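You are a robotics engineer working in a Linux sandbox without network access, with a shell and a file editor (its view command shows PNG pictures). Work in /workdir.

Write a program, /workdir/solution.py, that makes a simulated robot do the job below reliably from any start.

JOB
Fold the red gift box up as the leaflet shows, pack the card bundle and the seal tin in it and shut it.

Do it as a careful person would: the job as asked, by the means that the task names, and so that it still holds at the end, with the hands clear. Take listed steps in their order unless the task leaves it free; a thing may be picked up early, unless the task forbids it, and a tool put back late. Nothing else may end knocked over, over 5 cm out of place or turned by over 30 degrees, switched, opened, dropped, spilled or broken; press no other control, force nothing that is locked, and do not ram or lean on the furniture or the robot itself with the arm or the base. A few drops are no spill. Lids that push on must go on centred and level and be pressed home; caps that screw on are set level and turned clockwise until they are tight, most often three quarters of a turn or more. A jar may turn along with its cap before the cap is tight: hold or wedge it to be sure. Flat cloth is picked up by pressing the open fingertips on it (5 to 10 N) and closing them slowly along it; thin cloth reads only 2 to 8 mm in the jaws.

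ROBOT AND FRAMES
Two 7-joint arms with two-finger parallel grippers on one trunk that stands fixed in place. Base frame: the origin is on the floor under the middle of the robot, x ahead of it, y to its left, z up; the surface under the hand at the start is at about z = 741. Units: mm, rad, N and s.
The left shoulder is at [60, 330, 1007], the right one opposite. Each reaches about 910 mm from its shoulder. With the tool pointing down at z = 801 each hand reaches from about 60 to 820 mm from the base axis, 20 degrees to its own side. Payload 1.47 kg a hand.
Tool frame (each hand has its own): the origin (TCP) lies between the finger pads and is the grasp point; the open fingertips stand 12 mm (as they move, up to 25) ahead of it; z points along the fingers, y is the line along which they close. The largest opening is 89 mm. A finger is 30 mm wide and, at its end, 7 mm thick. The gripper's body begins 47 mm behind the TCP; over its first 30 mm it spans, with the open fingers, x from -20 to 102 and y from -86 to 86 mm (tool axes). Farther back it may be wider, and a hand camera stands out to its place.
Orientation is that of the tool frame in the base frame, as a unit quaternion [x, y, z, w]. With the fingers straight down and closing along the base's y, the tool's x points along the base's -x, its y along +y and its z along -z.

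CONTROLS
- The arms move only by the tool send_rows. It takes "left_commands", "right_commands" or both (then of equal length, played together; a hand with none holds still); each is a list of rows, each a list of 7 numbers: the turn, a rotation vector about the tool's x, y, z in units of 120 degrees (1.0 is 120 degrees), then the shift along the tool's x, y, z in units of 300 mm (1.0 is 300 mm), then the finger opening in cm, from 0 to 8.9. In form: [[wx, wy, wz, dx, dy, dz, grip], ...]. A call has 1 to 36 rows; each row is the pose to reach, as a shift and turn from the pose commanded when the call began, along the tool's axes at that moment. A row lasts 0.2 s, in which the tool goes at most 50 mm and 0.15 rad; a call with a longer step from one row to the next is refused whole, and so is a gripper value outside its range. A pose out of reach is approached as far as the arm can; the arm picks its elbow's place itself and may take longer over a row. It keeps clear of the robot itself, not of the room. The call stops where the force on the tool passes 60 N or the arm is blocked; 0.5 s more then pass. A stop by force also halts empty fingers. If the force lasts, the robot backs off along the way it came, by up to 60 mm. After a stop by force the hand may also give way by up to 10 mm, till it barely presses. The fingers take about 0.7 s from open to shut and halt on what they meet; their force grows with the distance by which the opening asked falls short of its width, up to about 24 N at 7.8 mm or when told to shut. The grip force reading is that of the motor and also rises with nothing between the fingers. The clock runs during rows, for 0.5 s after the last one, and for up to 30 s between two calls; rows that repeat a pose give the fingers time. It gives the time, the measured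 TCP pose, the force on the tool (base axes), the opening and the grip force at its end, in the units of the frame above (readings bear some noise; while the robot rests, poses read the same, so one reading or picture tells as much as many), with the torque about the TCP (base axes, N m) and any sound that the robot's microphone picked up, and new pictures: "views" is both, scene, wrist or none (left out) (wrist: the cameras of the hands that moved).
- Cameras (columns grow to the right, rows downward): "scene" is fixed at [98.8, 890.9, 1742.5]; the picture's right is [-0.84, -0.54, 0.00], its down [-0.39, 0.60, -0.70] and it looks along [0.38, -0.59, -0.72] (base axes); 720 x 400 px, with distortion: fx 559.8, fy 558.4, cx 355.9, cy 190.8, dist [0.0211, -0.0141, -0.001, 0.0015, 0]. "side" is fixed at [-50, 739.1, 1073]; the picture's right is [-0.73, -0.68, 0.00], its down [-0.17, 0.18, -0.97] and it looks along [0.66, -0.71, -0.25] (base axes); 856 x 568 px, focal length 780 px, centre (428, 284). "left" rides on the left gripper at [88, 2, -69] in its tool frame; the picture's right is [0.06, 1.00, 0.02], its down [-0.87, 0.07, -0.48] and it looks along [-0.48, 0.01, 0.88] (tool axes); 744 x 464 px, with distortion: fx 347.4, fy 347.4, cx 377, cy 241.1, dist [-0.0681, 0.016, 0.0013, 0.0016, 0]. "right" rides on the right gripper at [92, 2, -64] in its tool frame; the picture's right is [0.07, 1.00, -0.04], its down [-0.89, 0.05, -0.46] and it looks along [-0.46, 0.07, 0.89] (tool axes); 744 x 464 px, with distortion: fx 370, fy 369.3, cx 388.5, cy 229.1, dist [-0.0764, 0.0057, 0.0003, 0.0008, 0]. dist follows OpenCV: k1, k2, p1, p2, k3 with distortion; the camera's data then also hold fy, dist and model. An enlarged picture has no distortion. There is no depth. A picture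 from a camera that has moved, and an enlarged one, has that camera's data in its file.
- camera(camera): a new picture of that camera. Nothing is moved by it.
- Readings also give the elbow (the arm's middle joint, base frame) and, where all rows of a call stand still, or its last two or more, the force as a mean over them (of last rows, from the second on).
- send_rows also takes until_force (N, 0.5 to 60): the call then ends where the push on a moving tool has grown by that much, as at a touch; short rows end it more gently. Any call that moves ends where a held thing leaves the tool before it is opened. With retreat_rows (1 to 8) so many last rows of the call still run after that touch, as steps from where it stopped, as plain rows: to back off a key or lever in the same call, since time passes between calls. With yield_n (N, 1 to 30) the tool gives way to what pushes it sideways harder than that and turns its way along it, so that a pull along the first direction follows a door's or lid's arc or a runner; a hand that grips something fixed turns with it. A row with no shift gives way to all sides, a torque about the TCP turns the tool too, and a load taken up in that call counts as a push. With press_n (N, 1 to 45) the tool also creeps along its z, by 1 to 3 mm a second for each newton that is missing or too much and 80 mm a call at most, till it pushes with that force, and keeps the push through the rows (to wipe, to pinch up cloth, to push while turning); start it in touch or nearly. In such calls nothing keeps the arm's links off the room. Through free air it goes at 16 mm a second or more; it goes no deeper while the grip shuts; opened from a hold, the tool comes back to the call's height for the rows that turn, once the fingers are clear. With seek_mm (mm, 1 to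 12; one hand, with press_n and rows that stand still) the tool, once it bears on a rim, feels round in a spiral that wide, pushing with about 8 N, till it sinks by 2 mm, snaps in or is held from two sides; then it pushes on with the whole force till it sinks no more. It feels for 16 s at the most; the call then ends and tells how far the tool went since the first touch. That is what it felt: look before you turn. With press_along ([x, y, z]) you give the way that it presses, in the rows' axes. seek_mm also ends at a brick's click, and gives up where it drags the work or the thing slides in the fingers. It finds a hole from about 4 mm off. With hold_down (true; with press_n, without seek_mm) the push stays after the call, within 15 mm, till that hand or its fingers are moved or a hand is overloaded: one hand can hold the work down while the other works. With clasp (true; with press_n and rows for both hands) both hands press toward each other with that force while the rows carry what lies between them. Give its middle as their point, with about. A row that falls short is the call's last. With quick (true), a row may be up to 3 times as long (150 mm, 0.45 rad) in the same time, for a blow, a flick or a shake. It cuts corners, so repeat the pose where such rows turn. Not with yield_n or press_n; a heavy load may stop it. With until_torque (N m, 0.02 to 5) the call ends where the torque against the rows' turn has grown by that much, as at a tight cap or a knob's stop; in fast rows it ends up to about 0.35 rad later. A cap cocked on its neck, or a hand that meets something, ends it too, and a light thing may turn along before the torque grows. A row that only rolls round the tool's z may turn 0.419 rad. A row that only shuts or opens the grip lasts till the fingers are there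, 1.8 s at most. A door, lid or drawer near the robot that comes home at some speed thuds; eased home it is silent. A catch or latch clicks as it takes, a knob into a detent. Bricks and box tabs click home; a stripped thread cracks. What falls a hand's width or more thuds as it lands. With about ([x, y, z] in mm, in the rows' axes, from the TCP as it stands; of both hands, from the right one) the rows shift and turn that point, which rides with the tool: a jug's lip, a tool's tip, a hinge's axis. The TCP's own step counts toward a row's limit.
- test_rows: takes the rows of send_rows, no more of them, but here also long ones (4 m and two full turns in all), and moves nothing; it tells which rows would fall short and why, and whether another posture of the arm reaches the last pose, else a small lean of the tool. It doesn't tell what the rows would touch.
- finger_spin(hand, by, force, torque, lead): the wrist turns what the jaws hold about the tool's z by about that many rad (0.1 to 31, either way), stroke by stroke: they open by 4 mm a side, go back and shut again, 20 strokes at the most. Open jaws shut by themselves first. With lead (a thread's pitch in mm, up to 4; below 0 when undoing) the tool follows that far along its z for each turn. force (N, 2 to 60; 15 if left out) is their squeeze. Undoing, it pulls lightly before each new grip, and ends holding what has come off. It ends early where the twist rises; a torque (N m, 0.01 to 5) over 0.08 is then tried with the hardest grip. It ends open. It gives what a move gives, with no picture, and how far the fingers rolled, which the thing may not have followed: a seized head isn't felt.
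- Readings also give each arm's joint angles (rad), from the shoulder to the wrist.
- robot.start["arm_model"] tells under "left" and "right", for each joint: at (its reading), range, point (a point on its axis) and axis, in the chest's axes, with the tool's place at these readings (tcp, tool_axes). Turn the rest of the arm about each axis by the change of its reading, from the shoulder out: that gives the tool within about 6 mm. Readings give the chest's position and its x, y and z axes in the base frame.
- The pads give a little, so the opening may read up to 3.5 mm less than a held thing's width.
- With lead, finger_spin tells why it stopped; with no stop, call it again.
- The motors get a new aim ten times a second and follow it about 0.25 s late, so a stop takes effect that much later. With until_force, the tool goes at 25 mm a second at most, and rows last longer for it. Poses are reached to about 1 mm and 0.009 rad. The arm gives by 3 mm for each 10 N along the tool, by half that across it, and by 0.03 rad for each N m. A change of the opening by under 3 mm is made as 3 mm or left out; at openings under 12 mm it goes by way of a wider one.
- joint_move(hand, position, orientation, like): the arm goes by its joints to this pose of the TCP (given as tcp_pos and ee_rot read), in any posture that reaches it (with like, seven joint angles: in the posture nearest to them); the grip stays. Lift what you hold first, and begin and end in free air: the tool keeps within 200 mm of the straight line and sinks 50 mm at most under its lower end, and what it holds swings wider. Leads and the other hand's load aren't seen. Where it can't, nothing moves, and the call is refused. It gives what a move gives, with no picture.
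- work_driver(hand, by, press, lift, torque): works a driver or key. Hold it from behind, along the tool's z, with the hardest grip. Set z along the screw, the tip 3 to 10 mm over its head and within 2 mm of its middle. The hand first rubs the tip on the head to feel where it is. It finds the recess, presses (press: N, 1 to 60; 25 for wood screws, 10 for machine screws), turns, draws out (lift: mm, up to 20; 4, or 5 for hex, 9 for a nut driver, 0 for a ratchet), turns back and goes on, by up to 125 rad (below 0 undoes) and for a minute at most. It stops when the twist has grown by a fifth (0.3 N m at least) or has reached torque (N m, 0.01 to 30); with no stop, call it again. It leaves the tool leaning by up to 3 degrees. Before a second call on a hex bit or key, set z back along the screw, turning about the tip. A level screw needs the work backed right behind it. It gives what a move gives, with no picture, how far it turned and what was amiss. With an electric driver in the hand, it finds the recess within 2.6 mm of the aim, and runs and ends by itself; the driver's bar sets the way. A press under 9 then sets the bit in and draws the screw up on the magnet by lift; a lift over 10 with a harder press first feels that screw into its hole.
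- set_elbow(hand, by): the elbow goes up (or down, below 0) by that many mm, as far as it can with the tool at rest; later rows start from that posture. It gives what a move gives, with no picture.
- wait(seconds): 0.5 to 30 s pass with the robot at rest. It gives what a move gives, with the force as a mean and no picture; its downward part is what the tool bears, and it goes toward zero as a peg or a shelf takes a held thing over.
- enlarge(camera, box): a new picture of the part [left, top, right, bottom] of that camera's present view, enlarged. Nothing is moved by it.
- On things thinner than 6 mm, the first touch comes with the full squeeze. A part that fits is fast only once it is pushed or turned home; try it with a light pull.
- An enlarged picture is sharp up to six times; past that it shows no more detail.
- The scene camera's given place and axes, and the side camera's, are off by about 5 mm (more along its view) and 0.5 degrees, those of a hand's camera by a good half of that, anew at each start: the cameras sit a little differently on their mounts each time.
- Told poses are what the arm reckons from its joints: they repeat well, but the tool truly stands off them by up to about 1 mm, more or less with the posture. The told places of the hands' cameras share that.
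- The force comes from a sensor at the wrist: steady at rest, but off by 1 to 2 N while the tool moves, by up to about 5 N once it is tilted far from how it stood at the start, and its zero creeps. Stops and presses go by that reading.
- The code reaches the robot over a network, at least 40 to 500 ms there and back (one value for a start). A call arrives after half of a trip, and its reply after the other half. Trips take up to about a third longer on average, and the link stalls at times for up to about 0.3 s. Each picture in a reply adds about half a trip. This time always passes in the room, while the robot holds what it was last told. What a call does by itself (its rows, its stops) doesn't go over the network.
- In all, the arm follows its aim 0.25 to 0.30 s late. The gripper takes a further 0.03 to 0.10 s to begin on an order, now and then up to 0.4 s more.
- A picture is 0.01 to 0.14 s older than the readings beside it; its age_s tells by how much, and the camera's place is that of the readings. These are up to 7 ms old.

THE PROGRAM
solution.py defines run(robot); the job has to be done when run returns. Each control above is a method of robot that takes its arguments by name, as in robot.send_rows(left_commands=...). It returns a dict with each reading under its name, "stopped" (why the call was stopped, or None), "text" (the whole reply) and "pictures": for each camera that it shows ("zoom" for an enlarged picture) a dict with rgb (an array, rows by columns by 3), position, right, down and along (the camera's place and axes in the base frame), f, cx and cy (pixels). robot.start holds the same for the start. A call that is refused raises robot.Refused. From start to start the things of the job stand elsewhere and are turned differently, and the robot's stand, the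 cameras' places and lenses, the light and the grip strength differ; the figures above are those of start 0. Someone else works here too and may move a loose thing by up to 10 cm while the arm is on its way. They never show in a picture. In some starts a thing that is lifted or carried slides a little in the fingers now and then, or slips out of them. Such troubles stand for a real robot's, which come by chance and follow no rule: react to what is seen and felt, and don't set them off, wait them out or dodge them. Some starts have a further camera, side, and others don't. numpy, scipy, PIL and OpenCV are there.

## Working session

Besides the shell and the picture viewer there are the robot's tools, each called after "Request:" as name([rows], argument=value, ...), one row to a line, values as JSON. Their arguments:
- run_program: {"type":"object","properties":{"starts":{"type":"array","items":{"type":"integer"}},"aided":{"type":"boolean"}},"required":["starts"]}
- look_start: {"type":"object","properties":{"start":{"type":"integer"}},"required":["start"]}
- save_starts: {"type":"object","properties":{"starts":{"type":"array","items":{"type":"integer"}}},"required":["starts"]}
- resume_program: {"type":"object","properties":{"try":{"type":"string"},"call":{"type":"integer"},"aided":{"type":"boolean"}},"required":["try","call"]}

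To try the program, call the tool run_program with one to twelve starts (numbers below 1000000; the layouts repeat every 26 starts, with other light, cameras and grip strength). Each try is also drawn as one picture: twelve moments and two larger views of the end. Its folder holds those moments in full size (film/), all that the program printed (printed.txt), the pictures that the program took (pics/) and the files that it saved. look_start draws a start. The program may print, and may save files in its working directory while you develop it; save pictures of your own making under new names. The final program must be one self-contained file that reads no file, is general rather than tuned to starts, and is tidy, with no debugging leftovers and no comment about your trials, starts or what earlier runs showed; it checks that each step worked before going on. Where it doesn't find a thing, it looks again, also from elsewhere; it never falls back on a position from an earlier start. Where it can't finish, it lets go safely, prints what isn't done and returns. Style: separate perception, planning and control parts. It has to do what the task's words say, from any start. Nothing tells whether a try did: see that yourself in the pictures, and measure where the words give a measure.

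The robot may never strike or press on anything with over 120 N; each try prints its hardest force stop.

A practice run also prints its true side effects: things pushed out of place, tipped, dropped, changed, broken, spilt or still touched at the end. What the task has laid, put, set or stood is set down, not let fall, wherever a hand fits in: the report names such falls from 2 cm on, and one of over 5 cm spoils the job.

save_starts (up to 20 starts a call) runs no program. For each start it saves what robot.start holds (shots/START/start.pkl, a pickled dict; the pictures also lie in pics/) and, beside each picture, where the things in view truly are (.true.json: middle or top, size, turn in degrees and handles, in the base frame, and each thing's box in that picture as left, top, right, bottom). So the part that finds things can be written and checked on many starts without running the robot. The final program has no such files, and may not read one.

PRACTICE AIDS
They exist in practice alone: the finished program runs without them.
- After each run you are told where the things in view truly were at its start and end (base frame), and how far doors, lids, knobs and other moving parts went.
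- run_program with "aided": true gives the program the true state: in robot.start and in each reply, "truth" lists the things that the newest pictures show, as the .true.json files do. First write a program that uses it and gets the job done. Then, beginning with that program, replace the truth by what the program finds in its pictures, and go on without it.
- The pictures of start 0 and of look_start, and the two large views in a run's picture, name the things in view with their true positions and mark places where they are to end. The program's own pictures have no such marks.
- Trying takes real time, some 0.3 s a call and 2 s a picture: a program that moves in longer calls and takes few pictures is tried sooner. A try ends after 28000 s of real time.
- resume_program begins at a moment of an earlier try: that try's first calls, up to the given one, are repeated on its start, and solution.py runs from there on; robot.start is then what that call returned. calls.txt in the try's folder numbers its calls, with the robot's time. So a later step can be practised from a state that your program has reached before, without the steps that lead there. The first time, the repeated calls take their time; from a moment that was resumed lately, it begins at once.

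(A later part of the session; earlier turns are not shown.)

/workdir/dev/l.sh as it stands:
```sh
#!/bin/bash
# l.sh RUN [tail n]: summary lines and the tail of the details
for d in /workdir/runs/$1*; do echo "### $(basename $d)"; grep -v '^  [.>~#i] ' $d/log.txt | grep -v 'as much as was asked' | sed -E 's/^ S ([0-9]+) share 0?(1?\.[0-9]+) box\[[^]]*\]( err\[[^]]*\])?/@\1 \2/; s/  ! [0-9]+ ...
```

Request:
run_program(starts=[32,4,5,7,9,11], aided=true)

```text
start 32: the program ran to its end; ended at 609 s after 284 calls; force stops 0; side effects: none; picture: runs/047_start32/film.png
truly, at the start (base frame, mm): red gift box middle [453.0, 1.0, 749.0], turned -100.0 degrees; card bundle middle [483.0, 199.0, 756.0], turned -112.0 degrees; red gift box inside top [455.0, 1.0, 750.0], turned -100.0 degrees; seal tin middle [469.0, -218.0, 755.0], turned -97.0 degrees; red gift box right back ear middle [520.0, -120.0, 749.0], turned to 0.0 degrees (shut 90.0, open 0.0); red gift box right side middle [434.0, -104.0, 749.0], turned to 0.0 degrees (shut 90.0, open 0.0); red gift box left front ear middle [381.0, 123.0, 749.0], turned to -0.0 degrees (shut 90.0, open 0.0); red gift box left side middle [472.0, 107.0, 749.0], turned to 0.0 degrees (shut 90.0, open 0.0); red gift box right lid wing middle [607.0, -125.0, 749.0], turned to 0.0 degrees (shut 90.0, open 0.0); red gift box right front ear middle [342.0, -88.0, 749.0], turned to -0.0 degrees (shut 90.0, open 0.0); red gift box left back ear middle [558.0, 91.0, 749.0], turned to 0.0 degrees (shut 90.0, open 0.0); red gift box front wall middle [366.0, 17.0, 749.0], turned to -0.0 degrees (shut 90.0, open 0.0); red gift box wall top middle [341.0, 22.0, 749.0], turned to -0.0 degrees (shut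 90.0, open 0.0); red gift box inner wall middle [317.0, 26.0, 749.0], turned to 0.0 degrees (shut 90.0, open 0.0); red gift box back wall middle [540.0, -14.0, 749.0], turned to -0.0 degrees (shut 90.0, open 0.0); red gift box lid middle [622.0, -29.0, 749.0], turned to -0.0 degrees (shut 90.0, open 0.0)
truly, at the end (base frame, mm): red gift box middle [433.0, -23.0, 749.0], turned -90.0 degrees; red gift box inside top [435.0, -23.0, 750.0], turned -90.0 degrees; red gift box left back ear middle [497.0, 37.0, 771.0], turned to 89.4 degrees (shut 90.0, open 0.0); red gift box right back ear middle [496.0, -83.0, 771.0], turned to 89.4 degrees (shut 90.0, open 0.0); red gift box back wall middle [501.0, -23.0, 771.0], turned to 87.3 degrees (shut 90.0, open 0.0); red gift box lid middle [441.0, -23.0, 790.0], turned to 95.4 degrees (shut 90.0, open 0.0); red gift box left lid wing middle [439.0, 58.0, 774.0], turned to 87.6 degrees (shut 90.0, open 0.0); red gift box right lid wing middle [439.0, -104.0, 774.0], turned to 88.8 degrees (shut 90.0, open 0.0); red gift box left side middle [434.0, 62.0, 771.0], turned to 89.6 degrees (shut 90.0, open 0.0); red gift box right side middle [433.0, -108.0, 771.0], turned to 89.6 degrees (shut 90.0, open 0.0); red gift box wall top middle [370.0, -23.0, 793.0], turned to 85.8 degrees (shut 90.0, open 0.0); red gift box left front ear middle [371.0, 32.0, 771.0], turned to 89.6 degrees (shut 90.0, open 0.0); red gift box lid flap middle [379.0, -23.0, 770.0], turned to 84.2 degrees (shut 90.0, open 0.0); red gift box inner wall middle [374.0, -23.0, 772.0], turned to 93.3 degrees (shut 90.0, open 0.0); red gift box front wall middle [367.0, -23.0, 771.0], turned to 89.3 degrees (shut 90.0, open 0.0); leaflet middle [912.0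, -52.0, 880.0], turned -94.0 degrees
truly, parts that move: red gift box right back ear turns from 90 (shut) to 0 (open) degrees: 0 at the start, -26.6 to 156.8 on the way, 89.4 at the end; red gift box right side turns from 90 (shut) to 0 (open) degrees: 0 at the start, 0 to 145.5 on the way, 89.6 at the end; red gift box left front ear turns from 90 (shut) to 0 (open) degrees: -0 at the start, -22.8 to 156.1 on the way, 89.6 at the end; red gift box left side turns from 90 (shut) to 0 (open) degrees: 0 at the start, 0 to 144.1 on the way, 89.6 at the end; red gift box right lid wing turns from 90 (shut) to 0 (open) degrees: 0 at the start, 0 to 153.5 on the way, 88.8 at the end; red gift box right front ear turns from 90 (shut) to 0 (open) degrees: -0 at the start, -26.6 to 153.7 on the way, 89.6 at the end; red gift box left back ear turns from 90 (shut) to 0 (open) degrees: 0 at the start, -22.8 to 160.4 on the way, 89.4 at the end; red gift box front wall turns from 90 (shut) to 0 (open) degrees: -0 at the start, -0 to 91.9 on the way, 89.3 at the end
END True shutting the lid

start 4: the program ran to its end; ended at 766 s after 285 calls; force stops 1, the hardest at 60 N; side effects: none; picture: runs/047_start4/film.png
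truly, at the start (base frame, mm): red gift box middle [460.0, -79.0, 738.0], turned -94.0 degrees; card bundle middle [427.0, 248.0, 745.0], turned -49.0 degrees; red gift box inside top [462.0, -79.0, 740.0], turned -94.0 degrees; seal tin middle [384.0, -285.0, 745.0], turned -55.0 degrees; red gift box right side middle [453.0, -192.0, 738.0], turned to -0.0 degrees (shut 90.0, open 0.0); red gift box right back ear middle [542.0, -197.0, 738.0], turned to 0.0 degrees (shut 90.0, open 0.0); red gift box left side middle [467.0, 33.0, 738.0], turned to -0.0 degrees (shut 90.0, open 0.0); red gift box left front ear middle [373.0, 39.0, 738.0], turned to -0.0 degrees (shut 90.0, open 0.0); red gift box right front ear middle [358.0, -185.0, 738.0], turned to -0.0 degrees (shut 90.0, open 0.0); red gift box left back ear middle [557.0, 27.0, 738.0], turned to 0.0 degrees (shut 90.0, open 0.0); red gift box right lid wing middle [631.0, -192.0, 738.0], turned to 0.0 degrees (shut 90.0, open 0.0); red gift box back wall middle [550.0, -85.0, 738.0], turned to -0.0 degrees (shut 90.0, open 0.0); red gift box front wall middle [370.0, -73.0, 738.0], turned to -0.0 degrees (shut 90.0, open 0.0); red gift box wall top middle [342.0, -72.0, 738.0], turned to -0.0 degrees (shut 90.0, open 0.0); red gift box left lid wing middle [645.0, 10.0, 738.0], turned to 0.0 degrees (shut 90.0, open 0.0); red gift box inner wall middle [316.0, -70.0, 738.0], turned to 0.0 degrees (shut 90.0, open 0.0)
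truly, at the end (base frame, mm): red gift box middle [432.0, -2.0, 738.0], turned -90.0 degrees; red gift box right back ear middle [495.0, -65.0, 762.0], turned to 89.5 degrees (shut 90.0, open 0.0); red gift box left back ear middle [495.0, 59.0, 762.0], turned to 90.2 degrees (shut 90.0, open 0.0); red gift box back wall middle [499.0, -3.0, 762.0], turned to 88.6 degrees (shut 90.0, open 0.0); red gift box lid middle [438.0, -2.0, 785.0], turned to 92.1 degrees (shut 90.0, open 0.0); red gift box left lid wing middle [436.0, 81.0, 768.0], turned to 90.1 degrees (shut 90.0, open 0.0); red gift box right lid wing middle [435.0, -86.0, 768.0], turned to 90.2 degrees (shut 90.0, open 0.0); red gift box left side middle [433.0, 86.0, 762.0], turned to 89.2 degrees (shut 90.0, open 0.0); red gift box right side middle [432.0, -91.0, 762.0], turned to 89.2 degrees (shut 90.0, open 0.0); red gift box wall top middle [369.0, -2.0, 787.0], turned to 81.1 degrees (shut 90.0, open 0.0); red gift box left front ear middle [369.0, 55.0, 762.0], turned to 89.6 degrees (shut 90.0, open 0.0); red gift box lid flap middle [377.0, -2.0, 765.0], turned to 87.9 degrees (shut 90.0, open 0.0); red gift box inner wall middle [373.0, -2.0, 763.0], turned to 98.0 degrees (shut 90.0, open 0.0); red gift box front wall middle [366.0, -2.0, 762.0], turned to 89.5 degrees (shut 90.0, open 0.0); leaflet middle [890.0, -17.0, 869.0], turned -95.0 degrees; stamp cleaner bottle middle [864.0, 370.0, 849.0], turned -84.0 degrees
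truly, parts that move: red gift box right side turns from 90 (shut) to 0 (open) degrees: -0 at the start, -0 to 145.8 on the way, 89.2 at the end; red gift box right back ear turns from 90 (shut) to 0 (open) degrees: 0 at the start, -27.9 to 157 on the way, 89.5 at the end; red gift box left side turns from 90 (shut) to 0 (open) degrees: -0 at the start, -0 to 145.8 on the way, 89.2 at the end; red gift box left front ear turns from 90 (shut) to 0 (open) degrees: -0 at the start, -27.3 to 153.6 on the way, 89.6 at the end; red gift box right front ear turns from 90 (shut) to 0 (open) degrees: -0 at the start, -27.9 to 154 on the way, 89.6 at the end; red gift box left back ear turns from 90 (shut) to 0 (open) degrees: 0 at the start, -27.3 to 160.1 on the way, 90.2 at the end; red gift box right lid wing turns from 90 (shut) to 0 (open) degrees: 0 at the start, 0 to 154.2 on the way, 90.2 at the end; red gift box back wall turns from 90 (shut) to 0 (open) degrees: -0 at the start, -0.7 to 91.7 on the way, 88.6 at the end
The left side: a move was stopped in row 11 (right hand): the force on the tool passed its limit at 60 N (the readings are from after the stop); the commanded pose is now the measured one
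END True shutting the lid

start 5: the program ran to its end; ended at 663 s after 280 calls; force stops 0; side effects: none; picture: runs/047_start5/film.png
truly, at the start (base frame, mm): red gift box middle [469.0, -49.0, 739.0], turned -85.0 degrees; card bundle middle [485.0, 241.0, 746.0], turned 91.0 degrees; red gift box inside top [471.0, -49.0, 741.0], turned -85.0 degrees; seal tin middle [458.0, -237.0, 746.0], turned -139.0 degrees; red gift box left side middle [459.0, 65.0, 739.0], turned to -0.0 degrees (shut 90.0, open 0.0); red gift box left front ear middle [367.0, 56.0, 739.0], turned to -0.0 degrees (shut 90.0, open 0.0); red gift box left back ear middle [548.0, 72.0, 739.0], turned to 0.0 degrees (shut 90.0, open 0.0); red gift box front wall middle [380.0, -57.0, 739.0], turned to -0.0 degrees (shut 90.0, open 0.0); red gift box left lid wing middle [637.0, 69.0, 739.0], turned to 0.0 degrees (shut 90.0, open 0.0); red gift box back wall middle [559.0, -41.0, 739.0], turned to -0.0 degrees (shut 90.0, open 0.0); red gift box wall top middle [351.0, -60.0, 739.0], turned to -0.0 degrees (shut 90.0, open 0.0); stamp cleaner bottle middle [425.0, 435.0, 850.0], turned -105.0 degrees; red gift box right front ear middle [387.0, -171.0, 739.0], turned to -0.0 degrees (shut 90.0, open 0.0); red gift box inner wall middle [322.0, -62.0, 739.0], turned to -0.0 degrees (shut 90.0, open 0.0); red gift box right side middle [479.0, -163.0, 739.0], turned to -0.0 degrees (shut 90.0, open 0.0); red gift box lid middle [643.0, -34.0, 739.0], turned to -0.0 degrees (shut 90.0, open 0.0)
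truly, at the end (base frame, mm): red gift box middle [433.0, 1.0, 739.0], turned -90.0 degrees; red gift box left back ear middle [494.0, 60.0, 764.0], turned to 90.1 degrees (shut 90.0, open 0.0); red gift box right back ear middle [493.0, -59.0, 765.0], turned to 89.9 degrees (shut 90.0, open 0.0); red gift box back wall middle [498.0, 1.0, 765.0], turned to 87.5 degrees (shut 90.0, open 0.0); red gift box lid middle [440.0, 1.0, 791.0], turned to 92.3 degrees (shut 90.0, open 0.0); red gift box left lid wing middle [437.0, 85.0, 772.0], turned to 91.0 degrees (shut 90.0, open 0.0); red gift box right lid wing middle [436.0, -82.0, 772.0], turned to 91.0 degrees (shut 90.0, open 0.0); red gift box left side middle [433.0, 89.0, 765.0], turned to 91.3 degrees (shut 90.0, open 0.0); red gift box right side middle [432.0, -87.0, 765.0], turned to 90.9 degrees (shut 90.0, open 0.0); red gift box wall top middle [371.0, 2.0, 791.0], turned to 89.3 degrees (shut 90.0, open 0.0); red gift box lid flap middle [380.0, 2.0, 770.0], turned to 87.4 degrees (shut 90.0, open 0.0); red gift box left front ear middle [372.0, 58.0, 764.0], turned to 89.6 degrees (shut 90.0, open 0.0); red gift box inner wall middle [375.0, 2.0, 766.0], turned to 89.9 degrees (shut 90.0, open 0.0); red gift box front wall middle [368.0, 2.0, 765.0], turned to 89.5 degrees (shut 90.0, open 0.0); leaflet middle [891.0, -35.0, 871.0], turned -83.0 degrees; stamp cleaner bottle middle [425.0, 435.0, 850.0], turned -105.0 degrees
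truly, parts that move: red gift box left side turns from 90 (shut) to 0 (open) degrees: -0 at the start, -0 to 146.5 on the way, 91.3 at the end; red gift box left front ear turns from 90 (shut) to 0 (open) degrees: -0 at the start, -27.9 to 161.4 on the way, 89.6 at the end; red gift box left back ear turns from 90 (shut) to 0 (open) degrees: 0 at the start, -27.9 to 162.2 on the way, 90.1 at the end; red gift box front wall turns from 90 (shut) to 0 (open) degrees: -0 at the start, -0 to 90.6 on the way, 89.5 at the end; red gift box left lid wing turns from 90 (shut) to 0 (open) degrees: 0 at the start, 0 to 156.1 on the way, 91 at the end; red gift box back wall turns from 90 (shut) to 0 (open) degrees: -0 at the start, -0.7 to 90.7 on the way, 87.5 at the end; red gift box wall top turns from 90 (shut) to 0 (open) degrees: -0 at the start, -0 to 97.8 on the way, 89.3 at the end; red gift box right front ear turns from 90 (shut) to 0 (open) degrees: -0 at the start, -27.9 to 161.8 on the way, 89.6 at the end
END True shutting the lid

start 7: the program ran to its end; ended at 628 s after 277 calls; force stops 0; side effects: none; picture: runs/047_start7/film.png
truly, at the start (base frame, mm): red gift box middle [516.0, -67.0, 747.0], turned -110.0 degrees; card bundle middle [530.0, 267.0, 755.0], turned -38.0 degrees; red gift box inside top [518.0, -68.0, 749.0], turned -110.0 degrees; seal tin middle [475.0, -246.0, 755.0], turned -116.0 degrees; stamp cleaner bottle middle [711.0, 351.0, 858.0], turned -76.0 degrees; red gift box left front ear middle [467.0, 67.0, 747.0], turned to -0.0 degrees (shut 90.0, open 0.0); red gift box left side middle [553.0, 35.0, 747.0], turned to -0.0 degrees (shut 90.0, open 0.0); red gift box right back ear middle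 [563.0, -200.0, 747.0], turned to 0.0 degrees (shut 90.0, open 0.0); red gift box right lid wing middle [650.0, -220.0, 747.0], turned to 0.0 degrees (shut 90.0, open 0.0); red gift box right side middle [478.0, -169.0, 747.0], turned to -0.0 degrees (shut 90.0, open 0.0); red gift box left back ear middle [638.0, 4.0, 747.0], turned to 0.0 degrees (shut 90.0, open 0.0); red gift box front wall middle [431.0, -36.0, 747.0], turned to -0.0 degrees (shut 90.0, open 0.0); red gift box wall top middle [404.0, -26.0, 747.0], turned to -0.0 degrees (shut 90.0, open 0.0); red gift box inner wall middle [378.0, -16.0, 747.0], turned to -0.0 degrees (shut 90.0, open 0.0); red gift box lid middle [681.0, -128.0, 747.0], turned to -0.0 degrees (shut 90.0, open 0.0); red gift box back wall middle [601.0, -98.0, 747.0], turned to -0.0 degrees (shut 90.0, open 0.0)
truly, at the end (base frame, mm): red gift box middle [434.0, 1.0, 747.0], turned -90.0 degrees; red gift box right back ear middle [496.0, -55.0, 773.0], turned to 89.4 degrees (shut 90.0, open 0.0); red gift box left back ear middle [497.0, 56.0, 773.0], turned to 89.4 degrees (shut 90.0, open 0.0); red gift box back wall middle [501.0, 1.0, 773.0], turned to 87.5 degrees (shut 90.0, open 0.0); red gift box lid middle [441.0, 1.0, 797.0], turned to 92.9 degrees (shut 90.0, open 0.0); red gift box right lid wing middle [438.0, -78.0, 778.0], turned to 90.4 degrees (shut 90.0, open 0.0); red gift box left lid wing middle [439.0, 80.0, 778.0], turned to 90.0 degrees (shut 90.0, open 0.0); red gift box right side middle [434.0, -83.0, 773.0], turned to 89.8 degrees (shut 90.0, open 0.0); red gift box left side middle [435.0, 85.0, 773.0], turned to 89.9 degrees (shut 90.0, open 0.0); red gift box wall top middle [372.0, 1.0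, 798.0], turned to 89.3 degrees (shut 90.0, open 0.0); red gift box lid flap middle [380.0, 1.0, 776.0], turned to 86.8 degrees (shut 90.0, open 0.0); red gift box left front ear middle [372.0, 55.0, 773.0], turned to 89.6 degrees (shut 90.0, open 0.0); red gift box inner wall middle [376.0, 1.0, 773.0], turned to 89.9 degrees (shut 90.0, open 0.0); red gift box front wall middle [369.0, 1.0, 773.0], turned to 89.4 degrees (shut 90.0, open 0.0); stamp cleaner bottle middle [711.0, 351.0, 858.0], turned -76.0 degrees; leaflet middle [912.0, -162.0, 879.0], turned -98.0 degrees
truly, parts that move: red gift box left front ear turns from 90 (shut) to 0 (open) degrees: -0 at the start, -26.6 to 159.4 on the way, 89.6 at the end; red gift box left side turns from 90 (shut) to 0 (open) degrees: -0 at the start, -0 to 145.7 on the way, 89.9 at the end; red gift box right back ear turns from 90 (shut) to 0 (open) degrees: 0 at the start, -25.6 to 157.8 on the way, 89.4 at the end; red gift box right lid wing turns from 90 (shut) to 0 (open) degrees: 0 at the start, 0 to 155.5 on the way, 90.4 at the end; red gift box right side turns from 90 (shut) to 0 (open) degrees: -0 at the start, -0 to 145.3 on the way, 89.8 at the end; red gift box left back ear turns from 90 (shut) to 0 (open) degrees: 0 at the start, -26.5 to 161.1 on the way, 89.4 at the end; red gift box front wall turns from 90 (shut) to 0 (open) degrees: -0 at the start, -0 to 90.6 on the way, 89.4 at the end; red gift box wall top turns from 90 (shut) to 0 (open) degrees: -0 at the start, -0 to 97.6 on the way, 89.3 at the end
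END True shutting the lid

start 9: the program ran to its end; ended at 666 s after 282 calls; force stops 0; side effects: none; picture: runs/047_start9/film.png
truly, at the start (base frame, mm): red gift box middle [446.0, 96.0, 746.0], turned -92.0 degrees; card bundle middle [398.0, 282.0, 752.0], turned -15.0 degrees; red gift box inside top [448.0, 96.0, 747.0], turned -92.0 degrees; seal tin middle [447.0, -181.0, 753.0], turned -108.0 degrees; red gift box right side middle [443.0, -15.0, 746.0], turned to -0.0 degrees (shut 90.0, open 0.0); red gift box right back ear middle [529.0, -18.0, 746.0], turned to 0.0 degrees (shut 90.0, open 0.0); red gift box right front ear middle [353.0, -13.0, 746.0], turned to -0.0 degrees (shut 90.0, open 0.0); red gift box right lid wing middle [615.0, -9.0, 746.0], turned to 0.0 degrees (shut 90.0, open 0.0); red gift box back wall middle [533.0, 94.0, 746.0], turned to -0.0 degrees (shut 90.0, open 0.0); red gift box left front ear middle [359.0, 210.0, 746.0], turned to -0.0 degrees (shut 90.0, open 0.0); red gift box left side middle [449.0, 207.0, 746.0], turned to -0.0 degrees (shut 90.0, open 0.0); red gift box front wall middle [359.0, 98.0, 746.0], turned to -0.0 degrees (shut 90.0, open 0.0); red gift box wall top middle [331.0, 99.0, 746.0], turned to -0.0 degrees (shut 90.0, open 0.0); red gift box lid middle [615.0, 91.0, 746.0], turned to -0.0 degrees (shut 90.0, open 0.0); red gift box inner wall middle [304.0, 100.0, 746.0], turned to 0.0 degrees (shut 90.0, open 0.0); red gift box left back ear middle [536.0, 205.0, 746.0], turned to 0.0 degrees (shut 90.0, open 0.0)
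truly, at the end (base frame, mm): red gift box middle [433.0, 18.0, 746.0], turned -91.0 degrees; red gift box left back ear middle [493.0, 76.0, 770.0], turned to 89.4 degrees (shut 90.0, open 0.0); red gift box right back ear middle [491.0, -43.0, 770.0], turned to 89.4 degrees (shut 90.0, open 0.0); red gift box back wall middle [496.0, 17.0, 770.0], turned to 87.4 degrees (shut 90.0, open 0.0); red gift box lid middle [440.0, 18.0, 794.0], turned to 93.1 degrees (shut 90.0, open 0.0); red gift box left lid wing middle [438.0, 100.0, 776.0], turned to 89.3 degrees (shut 90.0, open 0.0); red gift box right lid wing middle [436.0, -65.0, 776.0], turned to 89.3 degrees (shut 90.0, open 0.0); red gift box left side middle [434.0, 105.0, 770.0], turned to 89.4 degrees (shut 90.0, open 0.0); red gift box right side middle [432.0, -69.0, 770.0], turned to 89.4 degrees (shut 90.0, open 0.0); red gift box wall top middle [373.0, 18.0, 795.0], turned to 87.8 degrees (shut 90.0, open 0.0); red gift box left front ear middle [374.0, 74.0, 770.0], turned to 89.6 degrees (shut 90.0, open 0.0); red gift box lid flap middle [382.0, 18.0, 773.0], turned to 86.5 degrees (shut 90.0, open 0.0); red gift box inner wall middle [377.0, 18.0, 771.0], turned to 91.4 degrees (shut 90.0, open 0.0); leaflet middle [856.0, -8.0, 877.0], turned -104.0 degrees; red gift box front wall middle [370.0, 18.0, 770.0], turned to 89.4 degrees (shut 90.0, open 0.0)
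truly, parts that move: red gift box right side turns from 90 (shut) to 0 (open) degrees: -0 at the start, -0 to 145.4 on the way, 89.4 at the end; red gift box right back ear turns from 90 (shut) to 0 (open) degrees: 0 at the start, -25.9 to 157.6 on the way, 89.4 at the end; red gift box right front ear turns from 90 (shut) to 0 (open) degrees: -0 at the start, -25.9 to 152.8 on the way, 89.6 at the end; red gift box right lid wing turns from 90 (shut) to 0 (open) degrees: 0 at the start, 0 to 154.1 on the way, 89.3 at the end; red gift box back wall turns from 90 (shut) to 0 (open) degrees: -0 at the start, -0.5 to 90.6 on the way, 87.4 at the end; red gift box left front ear turns from 90 (shut) to 0 (open) degrees: -0 at the start, -27.9 to 156.6 on the way, 89.6 at the end; red gift box left side turns from 90 (shut) to 0 (open) degrees: -0 at the start, -0 to 146.3 on the way, 89.4 at the end; red gift box front wall turns from 90 (shut) to 0 (open) degrees: -0 at the start, -0 to 92.5 on the way, 89.4 at the end
END True shutting the lid

start 11: the program ran to its end; ended at 401 s after 182 calls; force stops 0; side effects: none; picture: runs/047_start11/film.png
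truly, at the start (base frame, mm): red gift box middle [431.0, -42.0, 735.0], turned -79.0 degrees; card bundle middle [421.0, 241.0, 741.0], turned -126.0 degrees; red gift box inside top [433.0, -42.0, 736.0], turned -79.0 degrees; seal tin middle [400.0, -225.0, 741.0], turned -58.0 degrees; red gift box right front ear middle [361.0, -161.0, 735.0], turned to -0.0 degrees (shut 90.0, open 0.0); red gift box right side middle [451.0, -143.0, 735.0], turned to 0.0 degrees (shut 90.0, open 0.0); red gift box left side middle [411.0, 59.0, 735.0], turned to 0.0 degrees (shut 90.0, open 0.0); red gift box left back ear middle [497.0, 76.0, 735.0], turned to 0.0 degrees (shut 90.0, open 0.0); stamp cleaner bottle middle [416.0, 426.0, 845.0], turned -29.0 degrees; red gift box right back ear middle [537.0, -126.0, 735.0], turned to 0.0 degrees (shut 90.0, open 0.0); red gift box left front ear middle [321.0, 41.0, 735.0], turned to -0.0 degrees (shut 90.0, open 0.0); red gift box front wall middle [345.0, -59.0, 735.0], turned to -0.0 degrees (shut 90.0, open 0.0); red gift box left lid wing middle [583.0, 83.0, 735.0], turned to 0.0 degrees (shut 90.0, open 0.0); red gift box wall top middle [320.0, -64.0, 735.0], turned to -0.0 degrees (shut 90.0, open 0.0); red gift box inner wall middle [296.0, -69.0, 735.0], turned to 0.0 degrees (shut 90.0, open 0.0); red gift box back wall middle [518.0, -25.0, 735.0], turned to -0.0 degrees (shut 90.0, open 0.0)
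truly, at the end (base frame, mm): red gift box middle [436.0, 0.0, 735.0], turned -90.0 degrees; card bundle middle [421.0, 241.0, 741.0], turned -126.0 degrees; red gift box inside top [437.0, 0.0, 736.0], turned -90.0 degrees; seal tin middle [400.0, -225.0, 741.0], turned -58.0 degrees; red gift box right lid wing middle [609.0, -92.0, 735.0], turned to 0.0 degrees (shut 90.0, open 0.0); red gift box wall top middle [372.0, 0.0, 778.0], turned to 91.1 degrees (shut 90.0, open 0.0); red gift box left front ear middle [372.0, 52.0, 757.0], turned to 89.6 degrees (shut 90.0, open 0.0); red gift box inner wall middle [376.0, 0.0, 757.0], turned to 88.0 degrees (shut 90.0, open 0.0); red gift box front wall middle [369.0, 0.0, 757.0], turned to 89.3 degrees (shut 90.0, open 0.0); red gift box left side middle [435.0, 81.0, 757.0], turned to 89.8 degrees (shut 90.0, open 0.0); red gift box right back ear middle [498.0, -56.0, 756.0], turned to 90.8 degrees (shut 90.0, open 0.0); red gift box left back ear middle [498.0, 57.0, 756.0], turned to 90.3 degrees (shut 90.0, open 0.0); red gift box right side middle [436.0, -81.0, 757.0], turned to 89.8 degrees (shut 90.0, open 0.0); red gift box lid middle [606.0, 0.0, 735.0], turned to 0.0 degrees (shut 90.0, open 0.0); red gift box lid flap middle [685.0, 1.0, 735.0], turned to 0.0 degrees (shut 90.0, open 0.0); red gift box back wall middle [524.0, 0.0, 735.0], turned to -0.0 degrees (shut 90.0, open 0.0)
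truly, parts that move: red gift box right front ear turns from 90 (shut) to 0 (open) degrees: -0 at the start, -23.8 to 154.7 on the way, 89.6 at the end; red gift box right side turns from 90 (shut) to 0 (open) degrees: 0 at the start, 0 to 144.4 on the way, 89.8 at the end; red gift box left side turns from 90 (shut) to 0 (open) degrees: 0 at the start, 0 to 144.9 on the way, 89.8 at the end; red gift box left back ear turns from 90 (shut) to 0 (open) degrees: 0 at the start, -25.1 to 159.8 on the way, 90.3 at the end; red gift box right back ear turns from 90 (shut) to 0 (open) degrees: 0 at the start, -23.8 to 160.4 on the way, 90.8 at the end; red gift box left front ear turns from 90 (shut) to 0 (open) degrees: -0 at the start, -25.1 to 155.5 on the way, 89.6 at the end; red gift box front wall turns from 90 (shut) to 0 (open) degrees: -0 at the start, -0 to 92.1 on the way, 89.3 at the end; red gift box left lid wing turns from 90 (shut) to 0 (open) degrees: 0 at the start, 0 to 0 on the way, 0 at the end
The back wall: the front wall is not between the fingers
END False the back wall
```

```bash
cd /workdir && dev/l.sh 047 | sed -E 's/ (ls|rs|lfe|rfe|lbe|rbe)=(8[1-9]|9[0-2]|-[0-9]+)\((0|[789][0-9])\)//g'
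```

```text
### 047_start11
@21 1.00 
  dims [162.7 131.9  43.6 732.7] [162.0, 132.0, 3.0] [733.0, 736.0]
 | 1:  bring 430 0 @29 1.00 @44 .90  | 2: @59 .81  | 3: @69 .89  | 4: @79 .95  | 5: @99 .86  | 6: 
  ! 102 right hand out of reach, approached as far as the arm can: row 3 (row 3: joint 6 at its end (1 is at the shoulder); short by 14.0 mm and 0.0 r
cc 
  ! 121 right hand out of reach, approached as far as the arm can: row 9 (row 9: joint 6 at its end (1 is at the shoulder); short by 33.0 mm and 0.017
@123 .90 wt=95(75) iw=84(90)  | 7: 
  ! 131 right hand out of reach, approached as far as the arm can: row 9 (row 9: joint 6 at its end (1 is at the shoulder); short by 32.0 mm and 0.035
@133 .92  | 8: 
  ! 141 right hand out of reach, approached as far as the arm can: row 9 (row 9: joint 6 at its end (1 is at the shoulder); short by 21.0 mm and 0.017
@143 .99  | 9: 
  ! 144 right hand out of reach, approached as far as the arm can: row 1 (row 1: joint 6 at its end (1 is at the shoulder); short by 3.0 mm and 0.017 
 PRINT The back wall: the front wall is not between the fingers
@152 .96 
 RETRY the back wall
  ! 154 right hand out of reach, approached as far as the arm can: row 4 (row 4: joint 6 at its end (1 is at the shoulder); short by 16.0 mm and 0.0 r
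  ! 158 right hand out of reach, approached as far as the arm can: row 14 (row 14: joint 3, 7 at its end (1 is at the shoulder); short by 12.0 mm and 
  ! 160 right hand out of reach, approached as far as the arm can: row 1 (row 1: joint 3, 7 at its end (1 is at the shoulder); short by 24.0 mm and 0.
  ! 162 right hand out of reach, approached as far as the arm can: row 8 (row 8: joint 1, 7 at its end (1 is at the shoulder); short by 11.0 mm and 0.
  ! 164 right hand out of reach, approached as far as the arm can: row 15 (row 15: joint 6 at its end (1 is at the shoulder); short by 23.0 mm and 0.1
@166 .94 wt=92(75) iw=87(90) 
 RETRY the back wall
  ! 168 right hand out of reach, approached as far as the arm can: row 1 (row 1: the arm is stretched; short by 32.0 mm and 0.07 rad)
  ! 172 right hand out of reach, approached as far as the arm can: row 11 (row 11: joint 3, 7 at its end (1 is at the shoulder); short by 5.0 mm and 0
  ! 174 right hand out of reach, approached as far as the arm can: row 1 (row 1: joint 3, 7 at its end (1 is at the shoulder); short by 17.0 mm and 0.
  ! 176 right hand out of reach, approached as far as the arm can: row 8 (row 8: joint 1, 7 at its end (1 is at the shoulder); short by 21.0 mm and 0.
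  ! 178 right hand out of reach, approached as far as the arm can: row 15 (row 15: the arm is stretched; short by 13.0 mm and 0.052 rad)
@180 .91 
 RETRY the back wall
 EXC RuntimeError('retry')
END False the back wall t 399.0 real 532
### 047_start32
@20 1.00 
  dims [169.9 131.9  44.  747. ] [170.0, 132.0, 3.0] [747.0, 750.0]
 | 1:  bring 446 -22 @28 1.00 @43 .91  | 2: @58 .83  | 3: @68 .89  | 4: @78 .96  | 5: @94 .93 fw=36(38)  | 6: cc @115 .88 wt=94(75)  | 7: @128 .94  | 8: @138 .96  | 9: @151 .92 fw=89(89) iw=87(90)  | 10: @162 .97 bw=6(6)  | 11:  bring 409 -22 @170 .96 wt=90(75) @185 .97 llw=87(86)  | 12: @200 .96 bw=9(9) rlw=89(89)  | 13: @216 .93 lf=52(55)  | 14: @229 .97 wt=86(75) iw=93(90) bw=40(37)  | 15: @246 .96  | 16: @263 .98  | 17: 
  ! 267 left hand out of reach, approached as far as the arm can: row 7 (row 7: the arm is stretched; short by 6.0 mm and 0.0 rad)
@282 .92 bw=87(90) l=95(90) lf=84(90) 
END True shutting the lid t 607.4 real 797
### 047_start4
@20 1.00 
  dims [176.8 132.6  48.  736.3] [176.0, 133.0, 3.0] [737.0, 740.0]
 | 1:  bring 458 0 
  ! 24 stopped in row 11 (right hand): the force on the tool passed its limit at 60 N (the readings are from after the stop); the commanded pose is no
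 PRINT The left side: a move was stopped in row 11 (right hand): the force on the tool passed its limit at 60 N (the readings are from after the stop)
@27 1.00  bring 458 0 @35 1.00 @50 .89  | 2: @65 .81  | 3: @75 .88  | 4: @85 .95  | 5: @97 .91  | 6: cc @117 .85 wt=90(90)  | 7: @127 .86  | 8: @137 .93  | 9: @150 .95 fw=89(87) iw=90(90)  | 10: @161 .99 bw=5(7)  | 11:  bring 390 0 @169 .98 wt=87(90) @184 .99 llw=90(90)  | 12: @199 .98 bw=8(9) rlw=90(90)  | 13: @215 .89 lf=58(60)  | 14: @228 .98 wt=81(90) iw=98(90) bw=41(39)  | 15: @245 .96  | 16: @265 .95  | 17: @283 .91 bw=89(90) l=92(89) lf=88(90) 
END True shutting the lid t 761.4 real 944
### 047_start5
@21 .93 
  dims [175.9 128.   51.4 737.3] [177.0, 128.0, 3.0] [738.0, 741.0]
 | 1:  bring 467 0 @29 .96 @44 .83  | 2: @59 .80  | 3: @69 .87  | 4: @79 .94  | 5: @91 .93  | 6: cc @112 .88 wt=93(90)  | 7: @122 .91 lbe=93(85)  | 8: @132 .97  | 9: @145 .86 fw=90(88) iw=87(90)  | 10: @156 .96 bw=5(6)  | 11:  bring 390 0 @167 .95 wt=90(90) @182 .92 llw=91(90)  | 12: @197 .94 bw=8(9) rlw=91(91)  | 13: @213 .95 lf=58(59)  | 14: @226 .84 iw=90(90)  | 15: @243 .92  | 16: @260 .92  | 17: @278 .92 bw=88(88) l=92(92) lf=87(90) 
END True shutting the lid t 660.1 real 841
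### 047_start7
  ! 19 left hand out of reach, approached as far as the arm can: row 9 (row 9: the arm is stretched; short by 39.0 mm and 0.052 rad)
@21 1.00 
  dims [167.1 130.5  50.1 745.9] [167.0, 130.0, 3.0] [746.0, 749.0]
 | 1:  bring 505 0 @29 .99 @44 .90  | 2: @59 .81  | 3: @69 .87  | 4: @79 .93  | 5: @91 .93  | 6: cc @112 .88 wt=93(90)  | 7: @122 .93  | 8: @132 .94  | 9: @145 .97 fw=89(88) iw=87(90)  | 10: @156 .99 bw=5(6)  | 11:  bring 389 0 @164 .99 @179 .98 llw=90(89)  | 12: @194 .98 wt=90(90) bw=8(9) rlw=90(90)  | 13: @210 .91 lf=57(59)  | 14: @223 .97 iw=90(90)  | 15: @240 .95  | 16: @257 .96  | 17: @275 .90 bw=88(89) l=93(91) lf=87(90) 
END True shutting the lid t 625.7 real 808
### 047_start9
@20 1.00 
  dims [173.4 124.5  48.9 744.4] [173.0, 125.0, 3.0] [744.0, 747.0]
 | 1:  bring 447 20 @28 1.00 @43 .91  | 2: @58 .83  | 3: @68 .88 ls=79(79)  | 4: @78 .96  | 5: @94 .85  | 6: cc @114 .91 wt=92(90)  | 7: @124 .96  | 8: @134 .95  | 9: @147 .92 fw=89(87) iw=89(90)  | 10: @158 .99 bw=6(6)  | 11:  bring 409 20 @166 .99 wt=89(90) @181 .99 llw=90(89)  | 12: @199 .99 rlw=90(89)  | 13: @215 .95 bw=9(10) lf=56(58)  | 14: @228 .99  | 15: @245 .97  | 16: @262 .97  | 17: @280 .95 bw=87(89) l=93(88) lf=86(90) 
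END True shutting the lid t 662.6 real 853
```

```bash
cd /workdir && wc -l src/*.py && cat src/d_control.py
```

```text
  158 src/a_common.py
  301 src/b_vision.py
  262 src/c_plan.py
  168 src/d_control.py
  518 src/e_job.py
 1407 total
# ---------------------------------------------------------------------------- control

ROWS_PER_CALL = 36
TURN_PER_ROW = 8.0
JOINT_GIVE = 1e-6 * np.array([.82, .82, 1.23, 1.23, 1.23, 1.54, 1.54])
TOOL_GIVE = np.array([.16, .16, .28])
WRIST_GIVE = 16e-6
USUAL_POSTURE = [.9, 0, -.4, 2.05, 0, 1.2]


def heading_of(hand, axes):
    """The tool's turn about the vertical, on the branch that the wrist can reach."""
    turned = axes @ DOWN
    angle = np.degrees(np.arctan2(turned[1, 0] - turned[0, 1], turned[0, 0] + turned[1, 1]))
    return SIGN[hand] * ((SIGN[hand] * angle + 40) % 360 - 40)


class Leg:
    """The way of one hand from one pose to the next."""

    def __init__(self, hand, start, end):
        self.start, self.end = start, end
        self.spin = heading_of(hand, end.axes) - heading_of(hand, start.axes)
        rest = (turn(Z, self.spin) @ start.axes).T @ end.axes
        self.tilt = np.degrees(Rotation.from_matrix(rest).as_rotvec())

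    def rows_needed(self, step):
        return max(np.linalg.norm(self.end.position - self.start.position) / step,
                   (abs(self.spin) + np.linalg.norm(self.tilt)) / TURN_PER_ROW, 1)

    def pose(self, share):
        return Pose(self.start.position * (1 - share) + self.end.position * share,
                    turn(Z, self.spin * share) @ self.start.axes @ turn(self.tilt, share), self.end.opening)


class Arms:
    """Moves the hands along absolute poses, and keeps the newest readings."""

    def __init__(self, robot):
        self.robot, self.reply = robot, robot.start
        self.aim = {hand: self.measured(hand) for hand in HANDS}
        self.clicks = 0
        self.zero = {hand: np.zeros(3) for hand in HANDS}

    def measured(self, hand):
        return Pose(np.array(self.reply[f'{hand}_tcp_pos'], float),
                    Rotation.from_quat(self.reply[f'{hand}_ee_rot']).as_matrix(),
                    float(np.clip(self.reply[f'{hand}_width'], 0, 89)))

    def force(self, hand):
        reading = self.reply.get(f'{hand}_mean force', self.reply[f'{hand}_contact_force'])
        return np.array(reading, float) - self.zero[hand]

    def at_rest(self, hand):
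        """The aim at which the hand stays where it is and presses on nothing."""
        return self.measured(hand)._replace(opening=self.aim[hand].opening)

    def is_holding(self, hand):
        return self.measured(hand).opening > self.aim[hand].opening + 3.5

    def wait(self, seconds):
        self.reply = self.robot.wait(seconds=seconds)

    def move(self, paths, step=40, **options):
        """Plays the hands' lists of poses together. Tells whether a touch (until_force) ended it."""
        rows = self._rows({hand: [*path, path[-1]] for hand, path in paths.items()}, step)
        for _ in range(30):
            if not any(rows.values()):
                return False
            self._send({hand: poses[:ROWS_PER_CALL] for hand, poses in rows.items()}, options)
            reason = self.reply['stopped']
            if not reason:
                self.aim.update({hand: poses[:ROWS_PER_CALL][-1] for hand, poses in rows.items()})
                rows = {hand: poses[ROWS_PER_CALL:] for hand, poses in rows.items()}
                continue
            meant, self.aim = self.aim, {hand: self.at_rest(hand) for hand in HANDS}
            if 'as much as was asked' in reason:
                return True
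            if 'left the tool' not in reason:
                raise Failure(f'a move was {reason}')
            # Open fingers that come off the card end the call like a lost grip, and unload both hands.
            done = next((int(word) for word in reason.split() if word.isdigit()), 1) - 1
            rows = self._rows({hand: rows[hand][min(done, len(rows[hand]) - 1):] if hand in rows
                               else [meant[hand]] for hand in HANDS}, max(step, 20))
        raise Failure('a move kept being stopped')

    def travel(self, paths, step=45, **options):
        """A move that ends in free air, where aims and force zeros are set right."""
        self.move(paths, step, **options)
        for hand in paths:
            aim, now = self.aim[hand], self.at_rest(hand)
            if np.linalg.norm(now.position - aim.position) > .8:
                aim = aim._replace(position=now.position)
            if np.abs(now.axes - aim.axes).max() > .008:
                aim = aim._replace(axes=now.axes)
            self.aim[hand] = aim
            self.zero[hand] += self.force(hand)

    def is_flipped(self, hand):
        """Near the trunk the shoulder may flip into a posture that cannot reach far."""
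        swivel, tilt = self.reply[f'{hand}_joint angles'][:2]
        return swivel > 1.5 and tilt < 0

    def is_wound(self, hand):
        """The wrist is so far round that it could not turn the hand through all its headings."""
        return self.reply[f'{hand}_joint angles'][6] > 0 and abs(heading_of(hand, self.aim[hand].axes)) < 60

    def take_usual_posture(self, hand, pose):
        wrist = np.radians(heading_of(hand, pose.axes)) - 2.6
        try:
            self.reply = self.robot.joint_move(
                hand=hand, position=pose.position.tolist(), like=[*USUAL_POSTURE, float(wrist)],
                orientation=Rotation.from_matrix(pose.axes).as_quat().tolist())
        except self.robot.Refused as refusal:
            print(f'The {hand} arm keeps its posture: {refusal}')
        self.aim[hand] = self.at_rest(hand)

    def _rows(self, paths, step):
        rows = {hand: [self.aim[hand]] for hand in paths}
        for i in range(max(map(len, paths.values()))):
            legs = {hand: Leg(hand, rows[hand][-1], path[min(i, len(path) - 1)]) for hand, path in paths.items()}
            count = int(np.ceil(max(leg.rows_needed(step) for leg in legs.values())))
            for hand, leg in legs.items():
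                rows[hand] += [leg.pose((n + 1) / count) for n in range(count)]
        return {hand: poses[1:] for hand, poses in rows.items()}

    def _send(self, rows, options):
        commands = {}
        for hand, poses in rows.items():
            start = self.aim[hand]
            commands[f'{hand}_commands'] = [np.concatenate([
                Rotation.from_matrix(start.axes.T @ pose.axes).as_rotvec() / np.radians(120),
                (pose.position - start.position) @ start.axes / 300,
                [np.clip(pose.opening, 0, 89) / 10]]).tolist() for pose in poses]
        try:
            self.reply = self.robot.send_rows(**commands, **options)
        except self.robot.Refused as refusal:
            raise Failure(f'a move was refused: {refusal}')
        self.clicks += str(self.reply.get('heard')).count('click')

    def _jacobian(self, hand):
        model = self.robot.start['arm_model'][hand]
        axes, shift, joints = np.eye(3), np.zeros(3), []
        for axis, point, at, now in zip(model['axis'], model['point'], model['at'],
                                        self.reply[f'{hand}_joint angles']):
            joints.append((axes @ axis, axes @ point + shift))
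            turned = axes @ turn(axis, np.degrees(now - at))
            axes, shift = turned, shift + (axes - turned) @ point
        tcp = axes @ model['tcp'] + shift
        return np.array([[*np.cross(axis, tcp - point), *axis] for axis, point in joints]).T

    def pushing(self, hand, pose, push):
        """The aim at which the springy arm stands in the pose while its fingertips exert a push."""
        moment = np.cross(pose.axes[:, 2] * tip_length(pose.opening), push)
        jacobian = self._jacobian(hand)
        give = jacobian * JOINT_GIVE @ jacobian.T @ np.concatenate([push, moment])
        return Pose(pose.position + give[:3] + pose.axes @ (TOOL_GIVE * (push @ pose.axes)),
                    Rotation.from_rotvec(give[3:] + WRIST_GIVE * moment).as_matrix() @ pose.axes, pose.opening)

    def feel(self, hand, pose, span=4):
        """How far above the pose the fingertips come to bear, or None if not within the span."""
        for height in np.arange(span - 8, -span - 5, -4):
            self.move({hand: [shifted(pose, Z * height)]}, step=4)
            if self.force(hand)[2] > 2:
                return self.measured(hand).position[2] - pose.position[2]
        return None
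```

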